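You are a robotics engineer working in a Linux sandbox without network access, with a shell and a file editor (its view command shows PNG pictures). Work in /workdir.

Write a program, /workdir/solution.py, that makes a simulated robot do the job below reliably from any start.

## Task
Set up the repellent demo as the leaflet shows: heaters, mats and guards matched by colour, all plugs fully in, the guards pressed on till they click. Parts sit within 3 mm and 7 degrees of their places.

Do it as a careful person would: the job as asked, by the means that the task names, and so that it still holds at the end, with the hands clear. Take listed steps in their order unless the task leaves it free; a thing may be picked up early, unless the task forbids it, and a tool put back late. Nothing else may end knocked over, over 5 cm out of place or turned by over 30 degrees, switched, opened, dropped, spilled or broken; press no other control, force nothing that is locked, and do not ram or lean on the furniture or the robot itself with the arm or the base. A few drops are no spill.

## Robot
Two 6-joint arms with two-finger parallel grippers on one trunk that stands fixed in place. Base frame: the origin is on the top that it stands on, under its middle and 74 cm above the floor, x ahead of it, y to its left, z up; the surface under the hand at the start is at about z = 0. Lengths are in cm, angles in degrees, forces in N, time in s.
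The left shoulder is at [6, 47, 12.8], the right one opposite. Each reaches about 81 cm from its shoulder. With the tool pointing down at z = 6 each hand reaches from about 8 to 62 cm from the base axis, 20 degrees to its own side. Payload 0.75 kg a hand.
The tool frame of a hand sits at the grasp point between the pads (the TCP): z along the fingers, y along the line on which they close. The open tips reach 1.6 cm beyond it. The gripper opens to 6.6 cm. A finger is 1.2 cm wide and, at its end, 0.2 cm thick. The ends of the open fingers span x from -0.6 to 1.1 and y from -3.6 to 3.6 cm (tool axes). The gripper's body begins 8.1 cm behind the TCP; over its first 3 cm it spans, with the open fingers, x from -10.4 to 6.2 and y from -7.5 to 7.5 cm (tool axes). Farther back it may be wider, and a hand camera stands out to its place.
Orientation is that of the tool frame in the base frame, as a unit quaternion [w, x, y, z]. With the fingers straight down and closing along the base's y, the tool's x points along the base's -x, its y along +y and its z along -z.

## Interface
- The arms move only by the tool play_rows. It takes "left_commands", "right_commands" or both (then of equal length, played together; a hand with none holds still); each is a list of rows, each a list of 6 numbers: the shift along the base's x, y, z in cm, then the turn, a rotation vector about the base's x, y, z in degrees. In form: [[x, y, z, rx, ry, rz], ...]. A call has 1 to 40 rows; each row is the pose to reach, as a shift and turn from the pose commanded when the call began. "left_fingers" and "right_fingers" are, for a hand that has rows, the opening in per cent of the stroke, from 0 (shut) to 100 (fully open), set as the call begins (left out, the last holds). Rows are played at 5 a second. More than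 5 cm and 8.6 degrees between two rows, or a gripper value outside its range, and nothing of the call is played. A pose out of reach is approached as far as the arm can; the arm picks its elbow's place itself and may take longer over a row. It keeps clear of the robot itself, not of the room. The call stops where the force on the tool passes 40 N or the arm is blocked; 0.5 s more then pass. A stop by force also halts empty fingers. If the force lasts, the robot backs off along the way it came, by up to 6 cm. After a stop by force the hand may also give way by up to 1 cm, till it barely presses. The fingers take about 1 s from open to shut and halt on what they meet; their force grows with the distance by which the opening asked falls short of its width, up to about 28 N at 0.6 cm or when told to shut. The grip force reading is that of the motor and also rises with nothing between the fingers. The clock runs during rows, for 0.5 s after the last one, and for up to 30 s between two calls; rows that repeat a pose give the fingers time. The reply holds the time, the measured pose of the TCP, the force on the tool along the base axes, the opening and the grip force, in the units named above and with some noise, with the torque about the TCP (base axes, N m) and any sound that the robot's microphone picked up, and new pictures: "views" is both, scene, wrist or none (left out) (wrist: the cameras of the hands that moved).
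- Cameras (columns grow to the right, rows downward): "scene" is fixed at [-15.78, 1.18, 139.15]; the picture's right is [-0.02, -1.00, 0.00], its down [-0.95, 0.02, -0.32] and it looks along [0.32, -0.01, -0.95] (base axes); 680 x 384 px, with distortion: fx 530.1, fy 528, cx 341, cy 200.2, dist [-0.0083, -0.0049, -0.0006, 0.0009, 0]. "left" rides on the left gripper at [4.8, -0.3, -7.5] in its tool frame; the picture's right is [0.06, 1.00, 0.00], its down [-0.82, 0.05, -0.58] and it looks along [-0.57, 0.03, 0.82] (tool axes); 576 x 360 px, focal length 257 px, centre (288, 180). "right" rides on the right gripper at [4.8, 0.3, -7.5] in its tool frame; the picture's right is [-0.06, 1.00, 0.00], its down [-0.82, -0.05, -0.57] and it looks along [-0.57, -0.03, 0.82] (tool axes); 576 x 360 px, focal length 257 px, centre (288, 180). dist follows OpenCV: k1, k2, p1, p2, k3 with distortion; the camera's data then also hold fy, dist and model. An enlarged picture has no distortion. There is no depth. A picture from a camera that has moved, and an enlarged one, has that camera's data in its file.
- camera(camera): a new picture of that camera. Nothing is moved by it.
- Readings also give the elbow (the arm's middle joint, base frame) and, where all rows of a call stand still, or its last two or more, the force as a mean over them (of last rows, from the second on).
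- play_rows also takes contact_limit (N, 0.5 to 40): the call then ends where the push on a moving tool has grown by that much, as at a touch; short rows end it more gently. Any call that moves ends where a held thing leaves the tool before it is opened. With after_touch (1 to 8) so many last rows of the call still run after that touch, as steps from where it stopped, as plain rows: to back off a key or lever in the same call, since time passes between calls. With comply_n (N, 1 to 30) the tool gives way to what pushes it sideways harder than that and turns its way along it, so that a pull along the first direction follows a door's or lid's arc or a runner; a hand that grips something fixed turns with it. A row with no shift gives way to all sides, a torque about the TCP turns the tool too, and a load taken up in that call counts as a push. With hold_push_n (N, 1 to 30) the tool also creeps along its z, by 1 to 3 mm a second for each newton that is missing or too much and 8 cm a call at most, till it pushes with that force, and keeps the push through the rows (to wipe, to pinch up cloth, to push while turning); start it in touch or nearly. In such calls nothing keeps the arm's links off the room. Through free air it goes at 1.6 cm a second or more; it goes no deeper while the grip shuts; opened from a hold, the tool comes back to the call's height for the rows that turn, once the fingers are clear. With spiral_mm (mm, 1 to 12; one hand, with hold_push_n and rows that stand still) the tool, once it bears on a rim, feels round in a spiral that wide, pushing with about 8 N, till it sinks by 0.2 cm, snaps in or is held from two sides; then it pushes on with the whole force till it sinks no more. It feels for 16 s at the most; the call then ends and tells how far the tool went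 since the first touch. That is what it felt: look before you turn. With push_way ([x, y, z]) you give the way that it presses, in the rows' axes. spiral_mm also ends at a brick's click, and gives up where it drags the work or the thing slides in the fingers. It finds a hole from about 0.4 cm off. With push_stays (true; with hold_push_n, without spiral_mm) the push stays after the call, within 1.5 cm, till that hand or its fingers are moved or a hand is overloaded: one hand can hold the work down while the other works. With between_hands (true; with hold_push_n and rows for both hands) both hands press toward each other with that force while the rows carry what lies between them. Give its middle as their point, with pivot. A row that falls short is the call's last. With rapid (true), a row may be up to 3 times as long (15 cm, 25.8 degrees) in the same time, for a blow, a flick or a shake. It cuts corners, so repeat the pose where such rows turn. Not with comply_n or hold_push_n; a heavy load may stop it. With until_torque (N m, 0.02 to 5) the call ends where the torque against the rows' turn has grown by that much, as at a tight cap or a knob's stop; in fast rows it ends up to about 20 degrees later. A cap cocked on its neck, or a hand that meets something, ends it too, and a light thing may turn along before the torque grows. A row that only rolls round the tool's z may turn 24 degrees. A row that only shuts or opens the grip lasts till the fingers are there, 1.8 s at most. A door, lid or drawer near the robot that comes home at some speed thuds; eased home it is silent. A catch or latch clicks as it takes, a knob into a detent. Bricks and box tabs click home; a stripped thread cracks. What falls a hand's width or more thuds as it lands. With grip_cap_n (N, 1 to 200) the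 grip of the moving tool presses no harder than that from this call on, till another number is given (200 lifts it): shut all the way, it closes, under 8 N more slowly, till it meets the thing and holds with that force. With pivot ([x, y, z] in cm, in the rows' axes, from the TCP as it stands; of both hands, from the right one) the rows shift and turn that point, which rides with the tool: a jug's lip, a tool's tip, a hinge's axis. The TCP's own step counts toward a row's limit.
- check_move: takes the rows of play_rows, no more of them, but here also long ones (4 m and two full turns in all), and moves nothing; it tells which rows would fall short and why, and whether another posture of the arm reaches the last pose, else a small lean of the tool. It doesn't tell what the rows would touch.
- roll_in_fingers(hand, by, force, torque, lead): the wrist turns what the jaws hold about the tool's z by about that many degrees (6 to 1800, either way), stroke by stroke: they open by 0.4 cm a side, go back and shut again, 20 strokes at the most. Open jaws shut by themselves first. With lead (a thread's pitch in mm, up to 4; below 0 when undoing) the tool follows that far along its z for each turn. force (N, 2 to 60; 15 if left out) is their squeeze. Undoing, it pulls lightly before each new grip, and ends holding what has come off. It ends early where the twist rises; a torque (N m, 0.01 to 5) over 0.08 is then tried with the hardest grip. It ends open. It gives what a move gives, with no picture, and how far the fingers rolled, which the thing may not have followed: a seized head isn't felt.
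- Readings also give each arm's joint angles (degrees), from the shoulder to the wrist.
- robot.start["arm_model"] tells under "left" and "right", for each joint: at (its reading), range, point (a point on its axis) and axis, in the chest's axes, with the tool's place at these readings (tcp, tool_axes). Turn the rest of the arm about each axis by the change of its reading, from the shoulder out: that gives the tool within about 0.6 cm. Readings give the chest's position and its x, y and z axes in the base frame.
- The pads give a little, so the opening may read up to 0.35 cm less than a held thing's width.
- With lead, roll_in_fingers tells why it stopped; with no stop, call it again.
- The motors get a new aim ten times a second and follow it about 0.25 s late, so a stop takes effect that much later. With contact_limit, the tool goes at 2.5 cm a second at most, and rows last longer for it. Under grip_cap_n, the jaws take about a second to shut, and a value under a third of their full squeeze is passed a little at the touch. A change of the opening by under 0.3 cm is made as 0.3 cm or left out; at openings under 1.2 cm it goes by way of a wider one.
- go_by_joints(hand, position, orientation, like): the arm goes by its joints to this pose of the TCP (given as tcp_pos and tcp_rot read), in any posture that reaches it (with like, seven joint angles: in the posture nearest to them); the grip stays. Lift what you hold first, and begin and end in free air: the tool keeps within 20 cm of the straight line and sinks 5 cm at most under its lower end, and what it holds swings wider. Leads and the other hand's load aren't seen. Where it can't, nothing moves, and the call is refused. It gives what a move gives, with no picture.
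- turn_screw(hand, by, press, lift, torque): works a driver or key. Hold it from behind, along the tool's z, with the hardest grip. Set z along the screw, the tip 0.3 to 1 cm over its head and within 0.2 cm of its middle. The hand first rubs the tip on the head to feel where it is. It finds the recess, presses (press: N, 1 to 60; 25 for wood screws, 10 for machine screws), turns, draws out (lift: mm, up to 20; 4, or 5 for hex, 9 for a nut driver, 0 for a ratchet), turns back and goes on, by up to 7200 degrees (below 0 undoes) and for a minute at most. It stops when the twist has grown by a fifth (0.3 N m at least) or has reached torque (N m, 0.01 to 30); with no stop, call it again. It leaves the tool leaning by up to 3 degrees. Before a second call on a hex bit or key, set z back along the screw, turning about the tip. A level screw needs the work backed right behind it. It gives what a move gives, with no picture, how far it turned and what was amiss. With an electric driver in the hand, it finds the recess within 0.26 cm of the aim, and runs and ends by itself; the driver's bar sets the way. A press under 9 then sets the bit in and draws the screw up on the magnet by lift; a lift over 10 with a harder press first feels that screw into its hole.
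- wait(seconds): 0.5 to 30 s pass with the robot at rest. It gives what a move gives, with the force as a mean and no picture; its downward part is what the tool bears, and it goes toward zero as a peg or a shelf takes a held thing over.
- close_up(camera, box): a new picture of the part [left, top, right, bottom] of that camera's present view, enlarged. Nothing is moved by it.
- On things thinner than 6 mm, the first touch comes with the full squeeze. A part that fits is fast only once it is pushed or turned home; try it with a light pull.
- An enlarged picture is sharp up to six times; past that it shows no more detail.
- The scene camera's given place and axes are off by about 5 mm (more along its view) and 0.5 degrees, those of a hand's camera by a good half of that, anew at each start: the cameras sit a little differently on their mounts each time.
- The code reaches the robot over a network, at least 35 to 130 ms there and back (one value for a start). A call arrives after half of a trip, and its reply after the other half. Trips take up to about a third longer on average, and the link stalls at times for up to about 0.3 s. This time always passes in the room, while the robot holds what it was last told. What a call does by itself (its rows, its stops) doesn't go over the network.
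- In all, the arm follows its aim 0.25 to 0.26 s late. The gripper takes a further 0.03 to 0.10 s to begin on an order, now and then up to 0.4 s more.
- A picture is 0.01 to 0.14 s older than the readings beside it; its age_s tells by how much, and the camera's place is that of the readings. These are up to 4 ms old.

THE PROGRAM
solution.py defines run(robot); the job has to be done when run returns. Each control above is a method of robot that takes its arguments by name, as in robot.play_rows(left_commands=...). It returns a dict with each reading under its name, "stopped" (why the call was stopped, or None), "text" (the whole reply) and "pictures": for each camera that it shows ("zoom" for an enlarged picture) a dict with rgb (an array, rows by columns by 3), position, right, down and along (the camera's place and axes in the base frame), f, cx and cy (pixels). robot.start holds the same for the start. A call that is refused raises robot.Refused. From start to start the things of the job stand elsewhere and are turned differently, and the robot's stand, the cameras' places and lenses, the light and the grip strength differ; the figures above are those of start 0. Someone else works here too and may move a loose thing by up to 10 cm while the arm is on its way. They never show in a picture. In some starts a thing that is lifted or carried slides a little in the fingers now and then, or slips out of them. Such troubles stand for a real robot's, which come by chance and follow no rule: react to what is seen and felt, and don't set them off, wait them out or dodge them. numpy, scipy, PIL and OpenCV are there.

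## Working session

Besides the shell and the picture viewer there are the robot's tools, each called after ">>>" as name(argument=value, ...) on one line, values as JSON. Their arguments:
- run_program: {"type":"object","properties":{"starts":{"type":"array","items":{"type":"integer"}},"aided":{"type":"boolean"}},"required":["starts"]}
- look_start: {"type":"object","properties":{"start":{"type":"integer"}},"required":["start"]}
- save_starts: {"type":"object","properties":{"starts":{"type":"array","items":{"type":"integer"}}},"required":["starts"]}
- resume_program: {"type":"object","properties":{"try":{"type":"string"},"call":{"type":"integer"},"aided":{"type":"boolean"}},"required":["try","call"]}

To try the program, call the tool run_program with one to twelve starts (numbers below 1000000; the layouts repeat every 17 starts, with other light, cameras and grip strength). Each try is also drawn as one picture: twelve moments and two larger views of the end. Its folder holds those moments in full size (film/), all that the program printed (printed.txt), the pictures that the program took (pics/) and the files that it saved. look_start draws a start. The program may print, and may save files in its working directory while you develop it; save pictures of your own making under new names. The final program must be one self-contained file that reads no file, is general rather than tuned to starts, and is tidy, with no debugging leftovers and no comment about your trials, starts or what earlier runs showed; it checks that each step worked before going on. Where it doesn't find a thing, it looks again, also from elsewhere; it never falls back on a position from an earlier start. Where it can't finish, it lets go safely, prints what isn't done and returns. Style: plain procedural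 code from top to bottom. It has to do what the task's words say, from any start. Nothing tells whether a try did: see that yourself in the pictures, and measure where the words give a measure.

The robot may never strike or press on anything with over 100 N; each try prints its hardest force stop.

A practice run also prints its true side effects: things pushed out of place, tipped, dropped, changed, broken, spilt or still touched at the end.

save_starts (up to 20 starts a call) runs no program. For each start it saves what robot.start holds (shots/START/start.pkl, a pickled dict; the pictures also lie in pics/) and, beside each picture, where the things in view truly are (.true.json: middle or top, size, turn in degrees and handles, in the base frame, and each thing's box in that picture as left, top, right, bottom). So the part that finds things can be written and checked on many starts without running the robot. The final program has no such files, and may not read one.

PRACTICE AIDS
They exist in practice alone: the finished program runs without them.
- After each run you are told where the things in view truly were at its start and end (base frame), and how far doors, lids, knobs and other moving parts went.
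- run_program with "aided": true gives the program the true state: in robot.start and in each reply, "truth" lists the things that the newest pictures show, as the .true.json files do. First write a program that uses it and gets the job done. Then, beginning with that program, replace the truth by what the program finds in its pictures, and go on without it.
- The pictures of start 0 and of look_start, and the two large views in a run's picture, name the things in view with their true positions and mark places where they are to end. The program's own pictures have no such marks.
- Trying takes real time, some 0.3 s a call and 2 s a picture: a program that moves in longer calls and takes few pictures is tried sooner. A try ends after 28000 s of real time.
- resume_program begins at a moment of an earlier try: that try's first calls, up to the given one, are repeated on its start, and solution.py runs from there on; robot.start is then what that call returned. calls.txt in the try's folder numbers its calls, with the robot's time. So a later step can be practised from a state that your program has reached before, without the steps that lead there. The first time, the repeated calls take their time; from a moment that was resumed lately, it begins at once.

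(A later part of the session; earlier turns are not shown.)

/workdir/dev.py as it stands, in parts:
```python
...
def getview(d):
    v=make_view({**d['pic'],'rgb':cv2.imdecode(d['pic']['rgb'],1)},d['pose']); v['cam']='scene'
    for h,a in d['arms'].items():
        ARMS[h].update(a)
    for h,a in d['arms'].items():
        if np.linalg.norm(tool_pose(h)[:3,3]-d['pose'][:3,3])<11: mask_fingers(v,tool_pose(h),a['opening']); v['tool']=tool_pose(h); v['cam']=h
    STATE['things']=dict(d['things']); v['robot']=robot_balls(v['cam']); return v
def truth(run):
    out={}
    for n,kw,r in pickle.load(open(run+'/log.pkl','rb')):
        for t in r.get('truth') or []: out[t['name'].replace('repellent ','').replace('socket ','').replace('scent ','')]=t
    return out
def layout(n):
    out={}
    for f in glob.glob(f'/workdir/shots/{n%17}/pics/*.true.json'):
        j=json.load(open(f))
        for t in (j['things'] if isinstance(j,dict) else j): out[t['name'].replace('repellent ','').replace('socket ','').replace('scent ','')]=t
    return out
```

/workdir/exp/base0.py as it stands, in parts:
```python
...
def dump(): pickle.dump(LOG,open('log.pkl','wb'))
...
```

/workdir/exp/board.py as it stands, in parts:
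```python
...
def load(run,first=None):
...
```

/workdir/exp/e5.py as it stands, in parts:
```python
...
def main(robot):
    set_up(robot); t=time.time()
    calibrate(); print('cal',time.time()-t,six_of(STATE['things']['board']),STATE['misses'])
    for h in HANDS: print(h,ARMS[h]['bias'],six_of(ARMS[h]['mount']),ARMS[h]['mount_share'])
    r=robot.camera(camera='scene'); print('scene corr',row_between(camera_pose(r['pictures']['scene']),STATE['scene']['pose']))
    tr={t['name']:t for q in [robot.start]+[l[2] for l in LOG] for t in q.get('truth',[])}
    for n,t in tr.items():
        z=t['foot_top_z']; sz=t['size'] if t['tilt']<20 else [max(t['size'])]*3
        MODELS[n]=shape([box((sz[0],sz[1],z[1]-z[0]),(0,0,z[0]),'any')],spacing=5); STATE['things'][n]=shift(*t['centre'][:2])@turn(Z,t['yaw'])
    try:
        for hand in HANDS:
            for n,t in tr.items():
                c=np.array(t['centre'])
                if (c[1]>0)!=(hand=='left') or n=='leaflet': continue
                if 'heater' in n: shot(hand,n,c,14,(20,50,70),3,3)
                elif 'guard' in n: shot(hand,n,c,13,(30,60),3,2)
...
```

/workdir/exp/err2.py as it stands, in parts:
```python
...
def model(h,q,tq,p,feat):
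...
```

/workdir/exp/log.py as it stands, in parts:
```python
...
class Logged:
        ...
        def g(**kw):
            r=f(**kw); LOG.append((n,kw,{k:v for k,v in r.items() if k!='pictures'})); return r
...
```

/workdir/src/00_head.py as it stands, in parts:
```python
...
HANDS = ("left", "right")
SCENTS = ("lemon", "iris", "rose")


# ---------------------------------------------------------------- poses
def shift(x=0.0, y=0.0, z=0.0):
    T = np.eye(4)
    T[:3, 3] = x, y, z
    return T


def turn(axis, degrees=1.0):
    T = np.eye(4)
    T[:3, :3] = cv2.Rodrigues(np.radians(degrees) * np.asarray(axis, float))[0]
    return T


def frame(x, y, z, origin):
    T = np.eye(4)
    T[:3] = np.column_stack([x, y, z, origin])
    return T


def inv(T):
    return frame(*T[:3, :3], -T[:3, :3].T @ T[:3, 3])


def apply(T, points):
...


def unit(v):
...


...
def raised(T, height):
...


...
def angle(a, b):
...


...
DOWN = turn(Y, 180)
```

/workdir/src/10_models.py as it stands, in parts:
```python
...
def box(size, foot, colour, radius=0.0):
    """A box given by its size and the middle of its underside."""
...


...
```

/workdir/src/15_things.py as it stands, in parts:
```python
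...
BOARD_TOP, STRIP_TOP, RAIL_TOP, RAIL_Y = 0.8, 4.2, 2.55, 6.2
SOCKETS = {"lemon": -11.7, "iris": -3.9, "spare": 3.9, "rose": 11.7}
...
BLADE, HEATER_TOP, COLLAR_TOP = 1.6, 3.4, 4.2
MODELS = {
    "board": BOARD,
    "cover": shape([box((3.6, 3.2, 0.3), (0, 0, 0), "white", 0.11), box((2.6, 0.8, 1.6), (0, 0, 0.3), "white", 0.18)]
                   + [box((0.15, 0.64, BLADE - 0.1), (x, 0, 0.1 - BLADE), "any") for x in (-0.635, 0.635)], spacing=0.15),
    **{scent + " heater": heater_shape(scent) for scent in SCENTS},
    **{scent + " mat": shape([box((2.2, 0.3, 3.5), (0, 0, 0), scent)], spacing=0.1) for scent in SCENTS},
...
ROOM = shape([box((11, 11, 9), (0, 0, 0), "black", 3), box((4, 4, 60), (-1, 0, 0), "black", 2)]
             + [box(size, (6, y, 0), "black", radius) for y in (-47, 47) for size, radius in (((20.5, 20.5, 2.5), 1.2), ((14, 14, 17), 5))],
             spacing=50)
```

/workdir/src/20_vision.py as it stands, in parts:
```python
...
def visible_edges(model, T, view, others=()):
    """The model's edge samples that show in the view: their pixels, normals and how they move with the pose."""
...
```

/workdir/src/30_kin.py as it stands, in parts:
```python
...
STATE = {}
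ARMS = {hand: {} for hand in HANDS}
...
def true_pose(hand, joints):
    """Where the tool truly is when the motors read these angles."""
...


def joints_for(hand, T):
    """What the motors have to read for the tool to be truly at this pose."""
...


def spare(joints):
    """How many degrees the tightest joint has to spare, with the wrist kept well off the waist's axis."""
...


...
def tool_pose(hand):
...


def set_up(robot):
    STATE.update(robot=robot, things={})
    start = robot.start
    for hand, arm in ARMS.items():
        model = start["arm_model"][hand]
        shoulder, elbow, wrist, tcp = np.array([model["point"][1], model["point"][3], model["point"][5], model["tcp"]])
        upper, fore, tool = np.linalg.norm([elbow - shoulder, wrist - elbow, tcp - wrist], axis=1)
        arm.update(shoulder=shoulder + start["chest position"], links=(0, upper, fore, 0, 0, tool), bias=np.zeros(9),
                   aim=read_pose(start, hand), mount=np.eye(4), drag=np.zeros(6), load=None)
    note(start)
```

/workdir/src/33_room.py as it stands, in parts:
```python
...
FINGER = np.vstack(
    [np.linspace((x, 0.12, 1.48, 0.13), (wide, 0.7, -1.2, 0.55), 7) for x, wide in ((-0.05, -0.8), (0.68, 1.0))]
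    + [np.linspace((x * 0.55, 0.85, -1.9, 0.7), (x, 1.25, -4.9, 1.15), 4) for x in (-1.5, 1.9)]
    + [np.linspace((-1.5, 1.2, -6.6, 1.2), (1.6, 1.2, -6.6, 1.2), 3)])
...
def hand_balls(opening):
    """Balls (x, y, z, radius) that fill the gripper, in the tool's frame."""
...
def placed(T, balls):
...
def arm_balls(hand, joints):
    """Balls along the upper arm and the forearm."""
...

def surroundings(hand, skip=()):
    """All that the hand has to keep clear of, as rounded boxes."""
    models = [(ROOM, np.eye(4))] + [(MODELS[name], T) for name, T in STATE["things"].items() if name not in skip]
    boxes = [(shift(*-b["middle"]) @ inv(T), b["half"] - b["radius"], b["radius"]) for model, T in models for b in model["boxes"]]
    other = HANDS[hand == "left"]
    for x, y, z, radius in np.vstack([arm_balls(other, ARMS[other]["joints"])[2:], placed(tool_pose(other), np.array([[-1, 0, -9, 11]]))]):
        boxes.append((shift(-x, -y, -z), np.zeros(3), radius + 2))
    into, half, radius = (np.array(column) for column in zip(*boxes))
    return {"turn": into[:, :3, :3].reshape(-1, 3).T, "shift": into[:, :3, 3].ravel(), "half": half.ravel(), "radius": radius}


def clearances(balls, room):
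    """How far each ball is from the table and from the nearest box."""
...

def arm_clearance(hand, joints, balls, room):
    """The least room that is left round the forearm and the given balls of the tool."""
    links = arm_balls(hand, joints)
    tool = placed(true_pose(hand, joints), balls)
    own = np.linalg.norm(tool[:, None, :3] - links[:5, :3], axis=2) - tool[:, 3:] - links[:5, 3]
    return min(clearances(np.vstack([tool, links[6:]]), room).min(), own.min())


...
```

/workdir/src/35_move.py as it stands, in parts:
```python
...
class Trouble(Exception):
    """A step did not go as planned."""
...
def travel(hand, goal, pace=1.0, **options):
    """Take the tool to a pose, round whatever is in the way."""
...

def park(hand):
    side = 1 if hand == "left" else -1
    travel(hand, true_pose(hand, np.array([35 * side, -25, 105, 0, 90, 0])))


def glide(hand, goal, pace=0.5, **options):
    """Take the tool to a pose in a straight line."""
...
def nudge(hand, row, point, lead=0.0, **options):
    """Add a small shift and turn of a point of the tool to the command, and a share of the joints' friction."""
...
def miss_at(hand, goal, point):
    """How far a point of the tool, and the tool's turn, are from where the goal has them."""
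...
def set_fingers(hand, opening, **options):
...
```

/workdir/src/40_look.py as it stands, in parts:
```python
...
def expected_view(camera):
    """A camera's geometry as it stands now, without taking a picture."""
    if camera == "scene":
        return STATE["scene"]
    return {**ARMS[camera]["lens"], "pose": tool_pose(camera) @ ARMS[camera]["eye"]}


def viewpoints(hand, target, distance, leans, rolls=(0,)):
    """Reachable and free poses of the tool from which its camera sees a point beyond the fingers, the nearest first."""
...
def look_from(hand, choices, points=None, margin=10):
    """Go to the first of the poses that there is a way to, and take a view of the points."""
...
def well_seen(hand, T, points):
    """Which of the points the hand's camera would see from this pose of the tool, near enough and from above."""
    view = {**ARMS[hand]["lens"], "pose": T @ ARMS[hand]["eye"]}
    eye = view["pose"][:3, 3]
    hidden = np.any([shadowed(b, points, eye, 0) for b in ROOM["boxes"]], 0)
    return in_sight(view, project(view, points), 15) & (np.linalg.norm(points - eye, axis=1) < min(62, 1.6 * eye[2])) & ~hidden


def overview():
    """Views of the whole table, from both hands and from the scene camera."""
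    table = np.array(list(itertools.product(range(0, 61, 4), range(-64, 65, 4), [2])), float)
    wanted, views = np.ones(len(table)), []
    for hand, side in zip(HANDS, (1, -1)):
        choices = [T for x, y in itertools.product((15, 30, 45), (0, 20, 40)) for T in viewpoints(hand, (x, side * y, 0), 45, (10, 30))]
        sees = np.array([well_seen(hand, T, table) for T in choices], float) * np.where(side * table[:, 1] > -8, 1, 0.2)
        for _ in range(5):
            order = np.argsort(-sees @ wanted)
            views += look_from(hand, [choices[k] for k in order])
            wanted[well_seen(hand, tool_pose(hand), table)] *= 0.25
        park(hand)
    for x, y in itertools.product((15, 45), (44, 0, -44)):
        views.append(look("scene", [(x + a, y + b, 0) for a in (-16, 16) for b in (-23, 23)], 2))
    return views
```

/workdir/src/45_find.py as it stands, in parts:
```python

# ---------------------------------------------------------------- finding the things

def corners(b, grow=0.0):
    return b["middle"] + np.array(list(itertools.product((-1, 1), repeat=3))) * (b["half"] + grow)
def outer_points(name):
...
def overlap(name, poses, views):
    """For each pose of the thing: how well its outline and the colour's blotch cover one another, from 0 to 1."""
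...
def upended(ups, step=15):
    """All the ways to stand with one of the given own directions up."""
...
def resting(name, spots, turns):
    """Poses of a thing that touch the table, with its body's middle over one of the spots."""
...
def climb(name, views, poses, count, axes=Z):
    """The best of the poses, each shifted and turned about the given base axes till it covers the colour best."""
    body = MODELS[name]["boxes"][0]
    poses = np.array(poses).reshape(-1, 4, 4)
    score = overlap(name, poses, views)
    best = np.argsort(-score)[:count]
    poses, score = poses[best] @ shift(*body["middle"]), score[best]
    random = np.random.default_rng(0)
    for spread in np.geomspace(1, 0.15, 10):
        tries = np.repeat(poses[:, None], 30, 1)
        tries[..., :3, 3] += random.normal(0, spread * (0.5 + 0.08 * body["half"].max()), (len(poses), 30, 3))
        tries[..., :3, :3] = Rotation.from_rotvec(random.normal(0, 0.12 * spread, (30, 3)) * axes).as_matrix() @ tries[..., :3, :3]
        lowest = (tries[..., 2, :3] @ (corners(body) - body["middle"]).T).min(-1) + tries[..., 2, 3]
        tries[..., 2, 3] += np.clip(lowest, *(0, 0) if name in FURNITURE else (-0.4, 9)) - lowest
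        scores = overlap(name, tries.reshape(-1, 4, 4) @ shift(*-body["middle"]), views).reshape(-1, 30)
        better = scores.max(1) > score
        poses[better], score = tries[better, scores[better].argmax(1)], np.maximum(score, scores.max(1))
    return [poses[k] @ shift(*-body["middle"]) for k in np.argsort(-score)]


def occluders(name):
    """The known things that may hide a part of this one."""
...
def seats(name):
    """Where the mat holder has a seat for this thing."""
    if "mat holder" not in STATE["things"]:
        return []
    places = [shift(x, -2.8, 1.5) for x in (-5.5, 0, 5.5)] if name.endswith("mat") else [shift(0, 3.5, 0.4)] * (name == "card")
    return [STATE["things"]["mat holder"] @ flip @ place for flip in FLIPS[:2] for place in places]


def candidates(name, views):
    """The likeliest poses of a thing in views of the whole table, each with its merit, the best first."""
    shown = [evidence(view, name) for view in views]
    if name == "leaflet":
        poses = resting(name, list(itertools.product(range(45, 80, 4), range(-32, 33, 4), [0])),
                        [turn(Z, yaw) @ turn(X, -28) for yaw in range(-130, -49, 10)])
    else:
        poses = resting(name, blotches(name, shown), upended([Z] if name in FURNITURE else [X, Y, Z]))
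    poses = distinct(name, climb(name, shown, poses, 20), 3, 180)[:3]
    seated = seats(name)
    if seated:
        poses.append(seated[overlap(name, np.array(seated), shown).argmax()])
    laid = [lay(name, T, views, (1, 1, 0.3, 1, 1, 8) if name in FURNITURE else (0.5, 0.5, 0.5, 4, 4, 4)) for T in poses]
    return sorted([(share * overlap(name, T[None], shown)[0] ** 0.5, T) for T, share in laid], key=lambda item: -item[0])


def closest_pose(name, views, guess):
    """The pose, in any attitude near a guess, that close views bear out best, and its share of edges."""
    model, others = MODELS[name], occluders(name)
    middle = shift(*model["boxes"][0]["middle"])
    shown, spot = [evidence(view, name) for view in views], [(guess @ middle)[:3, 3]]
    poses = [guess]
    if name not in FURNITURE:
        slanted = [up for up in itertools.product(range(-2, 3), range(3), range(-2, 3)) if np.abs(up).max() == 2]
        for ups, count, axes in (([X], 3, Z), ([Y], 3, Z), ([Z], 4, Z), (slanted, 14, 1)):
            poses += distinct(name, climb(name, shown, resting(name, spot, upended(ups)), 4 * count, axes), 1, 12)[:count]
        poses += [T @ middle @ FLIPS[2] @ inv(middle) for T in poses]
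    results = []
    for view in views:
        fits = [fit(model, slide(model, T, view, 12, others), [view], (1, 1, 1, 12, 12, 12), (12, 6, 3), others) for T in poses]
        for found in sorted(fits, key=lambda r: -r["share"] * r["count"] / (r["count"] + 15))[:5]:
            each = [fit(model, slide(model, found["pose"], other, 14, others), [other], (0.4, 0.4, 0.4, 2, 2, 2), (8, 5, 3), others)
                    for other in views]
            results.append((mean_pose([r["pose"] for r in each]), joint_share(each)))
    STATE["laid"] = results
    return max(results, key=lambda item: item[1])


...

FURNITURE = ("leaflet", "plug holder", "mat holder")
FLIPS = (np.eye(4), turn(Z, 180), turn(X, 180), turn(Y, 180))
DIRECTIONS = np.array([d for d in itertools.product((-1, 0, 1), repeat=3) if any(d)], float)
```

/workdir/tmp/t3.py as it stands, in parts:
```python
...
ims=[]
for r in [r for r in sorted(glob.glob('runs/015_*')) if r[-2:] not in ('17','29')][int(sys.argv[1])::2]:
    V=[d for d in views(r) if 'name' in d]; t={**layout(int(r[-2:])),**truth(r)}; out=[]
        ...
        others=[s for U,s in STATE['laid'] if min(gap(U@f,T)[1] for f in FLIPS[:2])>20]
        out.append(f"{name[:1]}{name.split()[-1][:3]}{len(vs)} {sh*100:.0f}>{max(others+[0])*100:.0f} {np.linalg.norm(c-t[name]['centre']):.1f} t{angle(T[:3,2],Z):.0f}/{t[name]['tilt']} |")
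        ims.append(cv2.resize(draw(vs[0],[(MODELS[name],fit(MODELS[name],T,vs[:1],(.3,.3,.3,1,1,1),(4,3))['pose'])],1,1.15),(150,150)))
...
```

```bash
cd /workdir && python3 - <<'E'
p='/workdir/src/45_find.py'; s=open(p).read()
s=s.replace('''    STATE["laid"] = results
''','')
s=s.replace('''    seated = seats(name)
    if seated:
        poses.append(seated[overlap(name, np.array(seated), shown).argmax()])
''','''    seated = np.array(seats(name)).reshape(-1, 4, 4)
    if overlap(name, seated, shown).max(initial=0) > 0.2:
        poses = [seated[overlap(name, seated, shown).argmax()]]
''')
a=s.index('FURNITURE = (')
consts=s[a:]; s=s[:a]
s=s.replace('''# ---------------------------------------------------------------- finding the things

''','''# ---------------------------------------------------------------- finding the things

'''+consts+'''
''')
s+='''def survey():
    """Find the rough poses of all things that are not in their places yet."""
    things = STATE["things"]
    for hand in HANDS:
        set_fingers(hand, 6.6)
        park(hand)
    things["unseen"] = np.eye(4)
    views = overview()
    groups = [FURNITURE[:1], FURNITURE[1:], ["card"], *([f"{scent} {kind}" for kind in ("heater", "guard", "mat")] for scent in SCENTS), ["cover"]]
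    for name in set(things) - set(STATE["done"]) - {"board"}:
        del things[name]
    for group in groups:
        pending = [name for name in group if name not in STATE["done"]]
        while pending:
            found = {name: candidates(name, views) for name in pending}
            name = max(pending, key=lambda name: found[name][0][0] if found[name] else 0)
            STATE["leads"][name] = [T for merit, T in found[name] if merit > 0.08]
            if found[name] and found[name][0][0] > (0.3 if name.endswith(("heater", "guard")) else 0.15):
                things[name] = found[name][0][1]
            pending.remove(name)


def inspect(name, guess):
    """Look at a thing closely from several sides; tells whether it is there."""
    body = MODELS[name]["boxes"][0]
    centre, radius = apply(guess, body["middle"]), np.linalg.norm(body["half"])
    hand = HANDS[int(centre[1] < 0)]
    clear_away(HANDS[hand == "left"])
    set_fingers(hand, 6.6)
    choices = viewpoints(hand, centre, 22 + radius, (15, 35, 50), (-60, 0, 60))
    choices = [T for T in choices if len(visible_edges(MODELS[name], guess, view_from(hand, T), occluders(name))["index"])
               > 0.6 * len(visible_edges(MODELS[name], guess, view_from(hand, T))["index"])]
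    views, share = [], 0
    while choices and len(views) < 4 and (len(views) < 2 or share < 0.72):
        views += look_from(hand, choices, centre + (radius + 4) * unit(DIRECTIONS), 0)
        sight = expected_view(hand)["pose"][:3, 3] - centre
        choices = [T for T in choices[1:] if angle(view_from(hand, T)["pose"][:3, 3] - centre, sight) > 38]
        if len(views) > 1 or (views and not choices):
            pose, share = closest_pose(name, views, guess)
            if share < 0.3:
                break
    if share > 0.58:
        STATE["things"][name] = pose
    return share > 0.58


def locate(name):
    """Make sure of a thing's pose: where it was last seen, or else wherever a new survey shows it."""
    things = STATE["things"]
    if name in things and inspect(name, things[name]):
        return
    for _ in range(2):
        if any(inspect(name, guess) for guess in STATE["leads"].pop(name, [])[name in things:]):
            return
        survey()
        if name in things and inspect(name, things[name]):
            return
    raise Trouble(f"the {name} was not found")
'''
open(p,'w').write(s)
p='/workdir/src/40_look.py'; s=open(p).read()
s=s.replace('''    if camera == "scene":
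        return STATE["scene"]
    return {**ARMS[camera]["lens"], "pose": tool_pose(camera) @ ARMS[camera]["eye"]}
''','''    return STATE["scene"] if camera == "scene" else view_from(camera, tool_pose(camera))


def view_from(hand, T):
    """The geometry of a hand's camera with the tool at this pose."""
    return {**ARMS[hand]["lens"], "pose": T @ ARMS[hand]["eye"]}
''')
s=s.replace('''    view = {**ARMS[hand]["lens"], "pose": T @ ARMS[hand]["eye"]}
    eye''','''    view = view_from(hand, T)
    eye''')
s=s.replace('''        choices = [T for x, y in itertools.product((15, 30, 45), (0, 20, 40)) for T in viewpoints(hand, (x, side * y, 0), 45, (10, 30))]
''','''        aims = np.array(list(itertools.product((15, 30, 45), (0, 20 * side, 40 * side)))) + RANDOM.uniform(-5, 5, (9, 2))
        choices = [T for x, y in aims for T in viewpoints(hand, (x, y, 0), 45, (10, 30))]
''')
open(p,'w').write(s)
p='/workdir/src/00_head.py'; s=open(p).read()
s=s.replace('''SCENTS = ("lemon", "iris", "rose")
''','''SCENTS = ("lemon", "iris", "rose")
RANDOM = np.random.default_rng(0)
''')
open(p,'w').write(s)
p='/workdir/src/45_find.py'; s=open(p).read()
s=s.replace("    random = np.random.default_rng(0)\n","").replace("random.normal","RANDOM.normal")
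open(p,'w').write(s)
p='/workdir/src/30_kin.py'; s=open(p).read()
s=s.replace("STATE.update(robot=robot, things={})","STATE.update(robot=robot, things={}, leads={}, done=[])")
open(p,'w').write(s)
p='/workdir/src/35_move.py'; s=open(p).read()
s=s.replace('''def park(hand):
    side = 1 if hand == "left" else -1
    travel(hand, true_pose(hand, np.array([35 * side, -25, 105, 0, 90, 0])))
''','''def park(hand):
    """Take the arm out of the way, unless it is there."""
    joints = np.array([35 if hand == "left" else -35, -25, 105, 0, 90, 0])
    if np.abs(ARMS[hand]["joints"] - joints).max() > 4:
        travel(hand, true_pose(hand, joints))
''')
s+='''

def settle(hand, goal, point, within=0.08, steps=7):
    """Bring a point of the tool to where the goal has it, by small steps against the joints' friction."""
    for _ in range(steps):
        miss = miss_at(hand, goal, point)
        if np.linalg.norm(miss[:3]) < within and np.linalg.norm(miss[3:]) < 12 * within:
            break
        nudge(hand, miss * [0.7, 0.7, 0.7, 0.5, 0.5, 0.5], point, 0.4)
'''
open(p,'w').write(s)
p='/workdir/src/45_find.py'; s=open(p).read()
s=s.replace("clear_away(","park(")
open(p,'w').write(s)
E
cat > src/50_plan.py <<'E'

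# ---------------------------------------------------------------- planning the grasps

# For each kind: how high over its underside it is pinched, how far the fingertips go past that point,
# its width along each axis that the fingers may close on, and how far it sinks from first touch to seat.
KINDS = {
    "cover": {"pinch": 1.2, "past": 0.45, "widths": {1: 0.8, 0: 2.6}, "sink": BLADE},
    "heater": {"pinch": 2.0, "past": 0.8, "widths": {1: 5.2, 0: 4.4}, "sink": BLADE},
    "mat": {"pinch": 2.95, "past": 0.5, "widths": {1: 0.3}, "sink": 1.6},
    "guard": {"pinch": 1.9, "past": 0.45, "widths": {1: 1.8, 0: 3.6}, "sink": 0.8},
    "card": {"pinch": 11.3, "past": 0.9, "widths": {1: 0.3}, "sink": 1.7},
}


def kind_of(name):
    return name.split()[-1]


def host_of(name):
    """The thing that this one is fitted to."""
    return name.split()[0] + " heater" if kind_of(name) in ("mat", "guard") else "board"


def seat_on_host(name):
    """The thing's place in its host's frame."""
    kind = kind_of(name)
    if kind == "card":
        return shift(0, RAIL_Y, RAIL_TOP - KINDS[kind]["sink"])
    if kind in ("mat", "guard"):
        return shift(z=COLLAR_TOP - KINDS[kind]["sink"])
    return shift(SOCKETS["spare" if kind == "cover" else name.split()[0]], 0, STRIP_TOP)


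def grasps(name):
    """The ways to hold a thing: the tool's pose in the thing's frame, with the width between the fingers."""
    kind = KINDS[kind_of(name)]
    most = {"heater": 140, "guard": 140, "cover": 110, "mat": 55, "card": 55}[kind_of(name)]
    found = []
    for (axis, width), pitch, roll in itertools.product(kind["widths"].items(), range(-most, most + 1, 5), (0, 180)):
        G = shift(z=kind["pinch"]) @ turn(Z, 90 * (1 - axis)) @ turn(Y, pitch) @ DOWN @ turn(Z, roll) @ shift(-0.3, 0, kind["past"] - 1.6)
        found.append({"pose": G, "width": width, "pitch": abs(pitch), "opening": min(width + 1.8, 6.6)})
    return found


def strain(hand, T, opening, room, rise):
    """A price for having the tool at this pose and for coming to it; infinite where that can't be done."""
    poses = [T, T @ shift(z=-4), raised(T, rise)]
    joints = [joints_for(hand, pose) for pose in poses]
    slack = min(spare(q) for q in joints)
    if T[2, 2] > -0.4 or slack < 2:
        return np.inf
    balls = hand_balls(opening)
    balls[2 * len(FINGER):, 3] += 0.3
    clear = min(arm_clearance(hand, q, balls, room) for q in joints)
    return np.inf if clear < 0.1 else 0.5 / clear + 6 / slack


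def ways_to_take(name, pose, options):
    """For each (hand, grasp) that can take the thing from this pose or put it there: its price."""
    rooms = {hand: surroundings(hand, [name], alone=True) for hand in HANDS}
    prices = {(hand, k): strain(hand, pose @ GRASPS[name][k]["pose"], GRASPS[name][k]["opening"], rooms[hand], 3.5) for hand, k in options}
    return {key: price for key, price in prices.items() if price < np.inf}


def ways_to_fit(name, seat, options):
    """For each (hand, grasp) that can fit the thing to this seat: its price, and the seat turned as it needs."""
    rooms = {hand: surroundings(hand, [name], alone=True) for hand in HANDS}
    rise = 4.5 if kind_of(name) == "guard" else 3
    found = {}
    for (hand, k), flip in itertools.product(options, FLIPS[:1 if name == "card" else 2]):
        grasp = GRASPS[name][k]
        if grasp["pitch"] <= 55:
            price = strain(hand, seat @ flip @ grasp["pose"], grasp["width"] + 1, rooms[hand], rise) + (grasp["pitch"] / 25) ** 2
            if price < found.get((hand, k), [np.inf])[0]:
                found[hand, k] = price, seat @ flip
    return found


def stops(name):
    """Poses in which the thing may be set down on its way: on free parts of the table, or a mat in a free slot."""
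    things, kind = STATE["things"], kind_of(name)
    if kind == "mat":
        return [things[f"{scent} heater"] @ seat_on_host(name) @ flip for scent in SCENTS for flip in FLIPS[:2]
                if f"{scent} heater" in STATE["done"] and f"{scent} mat" not in STATE["done"] + [name]]
    spots = np.array(list(itertools.product(range(12, 50, 4), range(-36, 37, 4), [9], [0])), float)
    room = surroundings("left", [name], alone=True)
    free = clearances(spots, {**room, "half": room["half"] + np.tile([0, 0, 9], len(room["radius"]))})
    chosen = []
    for spot in spots[np.argsort(np.abs(spots[:, 1]) / 12 - np.minimum(free, 8))]:
        if free[(spots == spot).all(1)][0] > 5 and all(np.linalg.norm(spot - other) > 11 for other in chosen):
            chosen.append(spot)
    ups = {"heater": [X, -X, Y, -Y], "guard": [Z, Y, -Y], "cover": [Z], "card": []}[kind]
    return resting(name, [spot[:3] for spot in chosen[:7]], upended(ups, 30)) if ups else []


def plan(name):
    """The next move for a thing: a hand, a grasp, the pose to take it to, and whether that is its place."""
    things = STATE["things"]
    options = [(hand, k) for hand in HANDS for k in range(len(GRASPS[name]))]
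    takes = ways_to_take(name, things[name], options)
    fits = ways_to_fit(name, things[host_of(name)] @ seat_on_host(name), options)
    moves = [(takes[key] + fits[key][0], key, fits[key][1], True) for key in takes if key in fits]
    if not moves or min(move[0] for move in moves) > 7:
        firsts = sorted(takes, key=takes.get)[:40:2]
        seconds = sorted(fits, key=lambda key: fits[key][0])[:60:2]
        for stop in stops(name):
            puts = ways_to_take(name, stop, firsts)
            if puts:
                key = min(puts, key=lambda key: puts[key] + takes[key])
                onward = min([price + fits[key][0] for key, price in ways_to_take(name, stop, seconds).items()],
                             default=50 + abs(stop[1, 3]))
                moves.append((takes[key] + puts[key] + onward + 2, key, stop, False))
    if not moves:
        raise Trouble(f"there is no way to take the {name}")
    price, (hand, k), goal, final = min(moves, key=lambda move: move[0])
    STATE["price"] = price
    return hand, GRASPS[name][k], goal, final


STEPS = ["cover", *(f"{scent} {kind}" for kind in ("heater", "mat", "guard") for scent in SCENTS), "card"]
GRASPS = {name: grasps(name) for name in STEPS}
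E
python3 - <<'E'
p='/workdir/src/33_room.py'; s=open(p).read()
s=s.replace('''def surroundings(hand, skip=()):
    """All that the hand has to keep clear of, as rounded boxes."""''','''def surroundings(hand, skip=(), alone=False):
    """All that the hand has to keep clear of, as rounded boxes; alone, the other arm is left out."""''')
s=s.replace('''    for x, y, z, radius in np.vstack([arm_balls(other, ARMS[other]["joints"])[2:], placed(tool_pose(other), np.array([[-1, 0, -9, 11]]))]):
''','''    balls = np.vstack([arm_balls(other, ARMS[other]["joints"])[2:], placed(tool_pose(other), np.array([[-1, 0, -9, 11]]))])
    for x, y, z, radius in [] if alone else balls:
''')
open(p,'w').write(s)
E
cat > tmp/t4.py <<'E'
from dev import *
for r in [r for r in sorted(glob.glob('runs/015_*')) if r[-2:] not in ('17','29')][int(sys.argv[1])::2]:
    V=[d for d in views(r) if 'name' in d]; t={**layout(int(r[-2:])),**truth(r)}; out=[]; P={}
    f=f'tmp/poses{r[-2:]}.pkl'
    getview(V[0]); board=STATE['things']['board']
    for h in ('plug holder','mat holder'): P[h]=shift(*t[h]['centre'][:2],0)@turn(Z,t[h]['yaw'])
    q=t['leaflet']; P['leaflet']=shift(*q['centre'][:2],0)@turn(Z,q['yaw'])@shift(y=-9.6)@turn(X,-28); P['board']=board
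    import os
    if os.path.exists(f): P=pickle.load(open(f,'rb'))
    else:
      for name in STEPS:
        q=t[name]
        if kind_of(name) in('mat','card'): P[name]=shift(*q['centre'][:2],q['foot_top_z'][0])@turn(Z,q['yaw']); continue
        vs=[getview(d) for d in V if d['name'].replace('socket ','')==name]; STATE['things']=dict(P)
        if vs: T=closest_pose(name,vs,shift(*q['centre']))[0]
        else: T=turn(Z,q['yaw'])@turn(Y,q['tilt'])
        O=outer_points(name); P[name]=shift(*(q['centre']-apply(T,(O.max(0)+O.min(0))/2)))@T
      pickle.dump(P,open(f,'wb'))
    STATE.update(things=dict(P),done=[]); t0=time.time()
    for name in STEPS:
        s=f"{name[:1]}{name.split()[-1][:3]}"
        for k in range(4):
            try: hand,g,goal,final=plan(name)
            except Trouble: s+=' NONE'; goal=STATE['things'][host_of(name)]@seat_on_host(name); final=True; STATE['things'][name]=goal; break
            T=goal@g['pose']
            s+=f" {hand[0].upper()}{g['width']:g}p{g['pitch']}{'u' if T[2,0]>0.05 else 'd'}"+(f"({STATE['price']:.0f})" if final else f"@{goal[0,3]:.0f},{goal[1,3]:.0f}")
            STATE['things'][name]=goal
            if final: break
        STATE['done'].append(name); out.append(s)
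    print(r[-2:],board[:2,3].round(),' | '.join(out),f'{time.time()-t0:.0f}s')
E
time ./par tmp/t4.py
```

```text
18 [32. 10.] ccov L2.6p0d(1) | lhea L5.2p30u(3) | ihea L5.2p35u(3) | rhea L5.2p50d(8) | lmat R0.3p55u@32,-2 L0.3p10u(2) | imat R0.3p0d@32,-2 L0.3p10u(2) | rmat R0.3p0d(2) | lgua L3.6p40u(5) | igua R3.6p45u@16,20 L3.6p0d(1) | rgua R3.6p55d@16,-12 R1.8p5u(1) | ccar R0.3p35u(3) 11s
20 [33. -4.] ccov L0.8p20u(2) | lhea L5.2p90d@15,-1 L5.2p30u(3) | ihea L5.2p30u(3) | rhea L5.2p45d(5) | lmat R0.3p35u(3) | imat R0.3p0d(3) | rmat R0.3p0d(2) | lgua R3.6p40u(6) | igua R3.6p45d(6) | rgua R3.6p35u(5) | ccar R0.3p10u(1) 5s
23 [32.  0.] ccov L0.8p10u(2) | lhea R5.2p30u(3) | ihea L5.2p50u(6) | rhea NONE | lmat R0.3p35u(4) | imat R0.3p15u(3) | rmat R0.3p0d(2) | lgua R3.6p55d@16,0 L1.8p0d(1) | igua R3.6p45d(6) | rgua R3.6p40u(6) | ccar R0.3p15u(1) 6s
28 [27. -5.] ccov L0.8p15d(2) | lhea L5.2p120d@42,0 R5.2p135d@42,0 R5.2p135d@42,0 R5.2p135d@42,0 | ihea L5.2p50u(6) | rhea L5.2p105d@13,-7 R5.2p35u(4) | lmat R0.3p40u@27,-1 R0.3p15d@27,-1 R0.3p15d@27,-1 R0.3p15d@27,-1 | imat R0.3p0d(3) | rmat R0.3p0d(2) | lgua R3.6p90d@12,-7 R3.6p90d@12,-7 R3.6p90d@12,-7 R3.6p90d@12,-7 | igua NONE | rgua R3.6p40u(5) | ccar R0.3p5d(1) 20s
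32 [31.  0.] ccov R2.6p5u(1) | lhea L4.4p5d(1) | ihea L5.2p50u(7) | rhea L5.2p85u@11,13 R5.2p30u(3) | lmat R0.3p35u(4) | imat R0.3p15u(3) | rmat R0.3p0d(2) | lgua R3.6p60d@12,12 L3.6p0d(1) | igua R3.6p40u(6) | rgua R3.6p35u(5) | ccar R0.3p15u(1) 7s
19 [ 32. -15.] ccov R0.8p0d(1) | lhea L5.2p110u@18,0 R5.2p90d@18,0 R5.2p90d@18,0 R5.2p90d@18,0 | ihea L5.2p85u@48,30 L5.2p30u(3) | rhea L5.2p85u@11,13 R5.2p35u(3) | lmat R0.3p40u@32,-11 R0.3p5d@32,-11 R0.3p5d@32,-11 R0.3p5d@32,-11 | imat R0.3p0d(3) | rmat R0.3p0d(2) | lgua R3.6p20u@12,-12 R1.8p10u@12,-12 R1.8p10u@12,-12 R1.8p10u@12,-12 | igua R3.6p35u(5) | rgua R3.6p90d@15,-23 R3.6p35u(5) | ccar R0.3p0d(0) 28s
22 [32. -0.] ccov L0.8p10u(2) | lhea L5.2p40u(5) | ihea L5.2p45u(5) | rhea L5.2p30u(3) | lmat R0.3p35u(4) | imat R0.3p15u(3) | rmat R0.3p0d(2) | lgua R3.6p55d@12,12 L3.6p0d(1) | igua R3.6p45d(6) | rgua R3.6p35u(6) | ccar R0.3p15u(1) 6s
26 [27. -5.] ccov L0.8p15u(2) | lhea L5.2p0d(1) | ihea L5.2p30u(3) | rhea L5.2p85d@49,13 R5.2p30u(3) | lmat R0.3p15u(3) | imat R0.3p0d(2) | rmat R0.3p0d(2) | lgua R3.6p60d@12,-8 L3.6p5u(1) | igua R3.6p75u@45,-0 R3.6p55u(8) | rgua R3.6p90d@13,-20 R3.6p35u(5) | ccar R0.3p0d(1) 13s
31 [ 33. -10.] ccov R2.6p0d(1) | lhea L4.4p5u(2) | ihea L5.2p30u(3) | rhea L5.2p85u@11,13 R5.2p30u(3) | lmat R0.3p15u(3) | imat R0.3p0d(2) | rmat R0.3p0d(2) | lgua R3.6p90d@17,-0 R3.6p90d@17,-0 R3.6p90d@17,-0 R3.6p90d@17,-0 | igua R3.6p35u(5) | rgua R3.6p90d@16,-7 R3.6p35u(5) | ccar R0.3p0d(1) 18s
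33 [32. -0.] ccov L0.8p10u(2) | lhea L5.2p95d@15,1 R5.2p30u(3) | ihea L5.2p95u@14,0 R5.2p40u(4) | rhea L5.2p50d(6) | lmat R0.3p35u(4) | imat R0.3p15u(3) | rmat R0.3p0d(2) | lgua R3.6p55d@16,0 L1.8p0d(1) | igua R3.6p55d(7) | rgua R3.6p50u@16,-12 R3.6p0d(1) | ccar R0.3p15u(1) 15s
real	2m19.989s
user	4m9.548s
sys	0m0.494s
```

```bash
cd /workdir && python3 - <<'E'
p='/workdir/src/50_plan.py'; s=open(p).read()
a=s.index('# For each kind'); b=s.index('def kind_of')
s=s[:a]+'''# How far each kind of thing sinks from its first touch to its seat.
SINK = {"cover": BLADE, "heater": BLADE, "mat": 1.6, "guard": 0.8, "card": 1.7}
# Pinches: the thing's axis that the fingers close on, its width there, the point between them,
# how far the fingertips go past that point, and a price for the less handy ones.
PINCHES = {
    "cover": [(Y, 0.8, (0, 0, 1.25), 0.4, 0), (X, 2.6, (0, 0, 1.25), 0.4, 1), (X, 3.6, (0, 0, 0.15), 0.4, 4), (Y, 3.2, (0, 0, 0.15), 0.4, 4)],
    "heater": [(Y, 5.2, (0, 0, 2), 0.8, 0), (X, 4.4, (0, 0, 2), 0.8, 0.5), (Y, 5.2, (0, 0, 1.8), -0.6, 3), (X, 4.4, (0, 0, 1.8), -0.8, 3),
               (Z, 3.4, (0, 1.7, 1.7), 0, 4), (Z, 3.4, (0, -1.7, 1.7), 0, 4)],
    "mat": [(Y, 0.3, (0, 0, 3), 0.45, 0)],
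    "guard": [(Y, 1.8, (0, 0, 1.9), 0.45, 0), (X, 3.6, (0, 0, 1.9), 0.4, 0), (Z, 2.9, (0, 0, 1.45), 0.4, 3)],
    "card": [(Y, 0.3, (0, 0, 11.3), 0.9, 0)],
}


'''+s[b:]
s=s.replace('KINDS[kind]["sink"]','SINK[kind]')
a=s.index('def grasps'); b=s.index('def stops')
s=s[:a]+'''def grasps(name):
    """The ways to hold a thing, each with the tool's pose in the thing's frame."""
    itself, found = boxes_of([(MODELS[name], np.eye(4))]), []
    for (axis, width, point, past, price), pitch, roll in itertools.product(PINCHES[kind_of(name)], range(0, 360, 5), (0, 180)):
        ahead = X if axis[2] else -Z
        G = shift(*point) @ turn(axis, pitch) @ frame(np.cross(axis, ahead), axis, ahead, np.zeros(3)) @ turn(Z, roll) @ shift(-0.3, 0, past - 1.6)
        opening = min(width + 1.8, 6.6)
        sweep = np.vstack([placed(G @ shift(z=-back), hand_balls(gape)) for back, gape in ((0, width + 0.3), (0, opening), (1.5, opening))])
        if clearances(sweep, itself, -np.inf).min() > 0.05 and (past > 0.3 or pitch % 15 == 0):
            found.append({"pose": G, "width": width, "opening": opening, "price": price, "tilt": angle(G[:3, 2], -Z)})
    return found


def strain(hand, T, opening, room, rise):
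    """A price for having the tool at this pose and for coming to it; infinite where that can't be done."""
    if T[2, 2] > -0.45:
        return np.inf
    slack, clear = np.inf, np.inf
    balls = hand_balls(opening)
    balls[2 * len(FINGER):, 3] += 0.3
    for pose in (T, T @ shift(z=-3.5), raised(T, rise)):
        joints = joints_for(hand, pose)
        slack = min(slack, spare(joints))
        clear = min(clear, arm_clearance(hand, joints, balls, room)) if slack > 2 else 0
        if clear < 0.1:
            return np.inf
    return 0.4 / clear + 6 / slack


def ways_to_take(name, pose, options, rooms):
    """For each (hand, grasp) that can take the thing from this pose or put it there: its price."""
    prices = {(hand, k): strain(hand, pose @ GRASPS[name][k]["pose"], GRASPS[name][k]["opening"], rooms[hand], 3.5) for hand, k in options}
    return {key: price for key, price in prices.items() if price < np.inf}


def ways_to_fit(name, seat, options, rooms):
    """For each (hand, grasp) that can fit the thing to this seat: its price, and the seat turned as it needs."""
    rise = 4 if kind_of(name) == "guard" else 3
    found = {}
    for (hand, k), flip in itertools.product(options, FLIPS[:1 if name == "card" else 2]):
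        grasp = GRASPS[name][k]
        if grasp["tilt"] < 56:
            price = strain(hand, seat @ flip @ grasp["pose"], grasp["width"] + 1, rooms[hand], rise) + (grasp["tilt"] / 25) ** 2 + grasp["price"]
            if price < found.get((hand, k), [np.inf])[0]:
                found[hand, k] = price, seat @ flip
    return found


'''+s[b:]
a=s.index('def plan('); b=s.index('STEPS = ')
s=s[:a]+'''def plan(name):
    """The next move for a thing: a hand, a grasp, the pose to take it to, and whether that is its place."""
    things = STATE["things"]
    rooms = {hand: surroundings(hand, [name], alone=True) for hand in HANDS}
    options = [(hand, k) for hand in HANDS for k in range(len(GRASPS[name]))]
    takes = ways_to_take(name, things[name], options, rooms)
    fits = ways_to_fit(name, things[host_of(name)] @ seat_on_host(name), options, rooms)
    moves = [(takes[key] + fits[key][0], key, fits[key][1], True) for key in takes if key in fits]
    takes = {key: price + GRASPS[name][key[1]]["price"] for key, price in takes.items()}
    firsts, seconds = sorted(takes, key=takes.get), sorted(fits, key=lambda key: fits[key][0])
    for stop in stops(name) if takes else ():
        bar = min([move[0] for move in moves], default=np.inf) - 4
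        puts = ways_to_take(name, stop, [key for key in firsts if takes[key] < bar - 2][::3], rooms)
        if puts:
            key = min(puts, key=lambda key: puts[key] + takes[key])
            first = takes[key] + puts[key]
            onward = ways_to_take(name, stop, [key for key in seconds if first + fits[key][0] < bar][::3], rooms)
            rest = min([price + fits[key][0] for key, price in onward.items()], default=50 + abs(stop[1, 3]))
            moves.append((first + rest + 3, key, stop, False))
    if not moves:
        raise Trouble(f"there is no way to take the {name}")
    price, (hand, k), goal, final = min(moves, key=lambda move: move[0])
    STATE["price"] = price
    return hand, GRASPS[name][k], goal, final


'''+s[b:]
open(p,'w').write(s)
p='/workdir/src/33_room.py'; s=open(p).read()
a=s.index('def surroundings'); b=s.index('def arm_clearance')
s=s[:a]+'''def boxes_of(models, balls=()):
    """Posed models and balls as one table of rounded boxes."""
    boxes = [(shift(*-b["middle"]) @ inv(T), b["half"] - b["radius"], b["radius"]) for model, T in models for b in model["boxes"]]
    boxes += [(shift(-x, -y, -z), np.zeros(3), radius) for x, y, z, radius in balls]
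    into, half, radius = (np.array(column) for column in zip(*boxes))
    return {"turn": into[:, :3, :3].reshape(-1, 3).T, "shift": into[:, :3, 3].ravel(), "half": half.ravel(), "radius": radius}


def surroundings(hand, skip=(), alone=False):
    """All that the hand has to keep clear of; alone, the other arm is left out."""
    models = [(ROOM, np.eye(4))] + [(MODELS[name], T) for name, T in STATE["things"].items() if name not in skip]
    other = HANDS[hand == "left"]
    balls = np.vstack([arm_balls(other, ARMS[other]["joints"])[2:], placed(tool_pose(other), np.array([[-1, 0, -9, 11]]))])
    return boxes_of(models, [] if alone else balls + [0, 0, 0, 2])


def clearances(balls, room, table=0.0):
    """How far each ball is from the table and from the nearest box."""
    beyond = np.maximum(np.abs(balls[:, :3] @ room["turn"] + room["shift"]) - room["half"], 0) ** 2
    nearest = (np.sqrt(beyond[:, 0::3] + beyond[:, 1::3] + beyond[:, 2::3]) - room["radius"]).min(1)
    return np.minimum(nearest, balls[:, 2] - table) - balls[:, 3]


'''+s[b:]
open(p,'w').write(s)
E
sed -i "s/p{g\['pitch'\]}/p{g['tilt']:.0f}/" tmp/t4.py; time ./par tmp/t4.py
```

```text
18 [32. 10.] ccov L0.8p0d(2) | lhea L5.2p30u(3) | ihea L5.2p35u(3) | rhea L5.2p50d(7) | lmat R0.3p5u@32,-2 L0.3p10u(1) | imat R0.3p0d@32,-2 L0.3p10u(1) | rmat R0.3p0d(2) | lgua L3.6p40u(5) | igua R3.6p55d@12,-8 L3.6p5u(1) | rgua R3.6p55d(7) | ccar R0.3p35u(3) 4s
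20 [33. -4.] ccov L0.8p20u(2) | lhea L5.2p90d@15,-1 L5.2p30u(3) | ihea L5.2p30u(3) | rhea L5.2p45d(4) | lmat R0.3p20d(3) | imat R0.3p0d(2) | rmat R0.3p0d(2) | lgua R3.6p40u(6) | igua R3.6p45d(5) | rgua R3.6p35u(4) | ccar R0.3p10u(1) 3s
23 [32.  0.] ccov L0.8p10u(1) | lhea R5.2p30u(3) | ihea L5.2p50u(6) | rhea L5.2p105d@49,25 L5.2p30u(3) | lmat R0.3p35u(3) | imat R0.3p15u(2) | rmat R0.3p0d(2) | lgua R3.6p60d@16,0 L3.6p0d(1) | igua R3.6p45d(5) | rgua R3.6p40u(5) | ccar R0.3p15u(1) 3s
28 [27. -5.] ccov L0.8p15d(2) | lhea L5.2p95d@14,20 L5.2p30u(3) | ihea L5.2p50u(6) | rhea L5.2p100d@13,-7 R5.2p35u(3) | lmat R0.3p20d(3) | imat R0.3p0d(2) | rmat R0.3p0d(2) | lgua R3.6p35u(5) | igua R2.9p90u@44,-11 R3.6p35u(4) | rgua R3.6p40u(5) | ccar R0.3p5d(1) 4s
32 [31.  0.] ccov R0.8p5d(1) | lhea L4.4p5d(2) | ihea L5.2p50u(6) | rhea L5.2p90d@15,1 R5.2p30u(3) | lmat R0.3p35u(3) | imat R0.3p15u(2) | rmat R0.3p0d(2) | lgua R3.6p55d@16,0 L3.6p0d(1) | igua R3.6p35u(5) | rgua R3.6p35u(4) | ccar R0.3p15u(1) 4s
19 [ 32. -15.] ccov R0.8p0d(1) | lhea L5.2p110u@17,25 R5.2p30u(3) | ihea L5.2p95u@11,11 L5.2p30u(3) | rhea L5.2p85u@15,1 R5.2p30u(3) | lmat R0.3p0d(2) | imat R0.3p0d(2) | rmat R0.3p0d(2) | lgua R3.6p5u(1) | igua R3.6p35u(4) | rgua R3.6p90d@17,-12 R3.6p45d(5) | ccar R0.3p0d(0) 5s
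22 [32. -0.] ccov L0.8p10u(1) | lhea L5.2p40u(4) | ihea L5.2p40u(4) | rhea L5.2p30u(3) | lmat R0.3p35u(3) | imat R0.3p15u(2) | rmat R0.3p0d(2) | lgua R3.6p45d@48,12 L1.8p5d(1) | igua R3.6p45d(5) | rgua R3.6p35u(5) | ccar R0.3p15u(1) 3s
26 [27. -5.] ccov L0.8p15u(2) | lhea L5.2p0d(1) | ihea L5.2p30u(3) | rhea L5.2p115u@44,2 R5.2p35u(4) | lmat R0.3p15u(2) | imat R0.3p0d(2) | rmat R0.3p0d(2) | lgua R3.6p55d(7) | igua R3.6p90d@13,3 L3.6p35u(4) | rgua R3.6p90d@13,-20 R3.6p35u(4) | ccar R0.3p5d(1) 5s
31 [ 33. -10.] ccov R0.8p5d(1) | lhea L4.4p5u(2) | ihea L5.2p30u(3) | rhea L5.2p85u@15,1 R5.2p30u(3) | lmat R0.3p15u(2) | imat R0.3p0d(2) | rmat R0.3p0d(2) | lgua R3.6p90d@11,-13 L3.6p35u(4) | igua R3.6p35u(4) | rgua R3.6p90d@15,1 R3.6p35u(4) | ccar R0.3p0d(1) 5s
33 [32. -0.] ccov L0.8p10u(2) | lhea L5.2p95d@49,25 L5.2p30u(3) | ihea L5.2p95u@49,25 L5.2p30u(3) | rhea L5.2p50d(5) | lmat R0.3p35u(3) | imat R0.3p15u(2) | rmat R0.3p0d(2) | lgua R3.6p55d@16,0 L3.6p0d(1) | igua R3.6p55d(7) | rgua R3.6p50u(6) | ccar R0.3p15u(1) 4s
real	0m23.243s
user	0m41.644s
sys	0m0.255s
```

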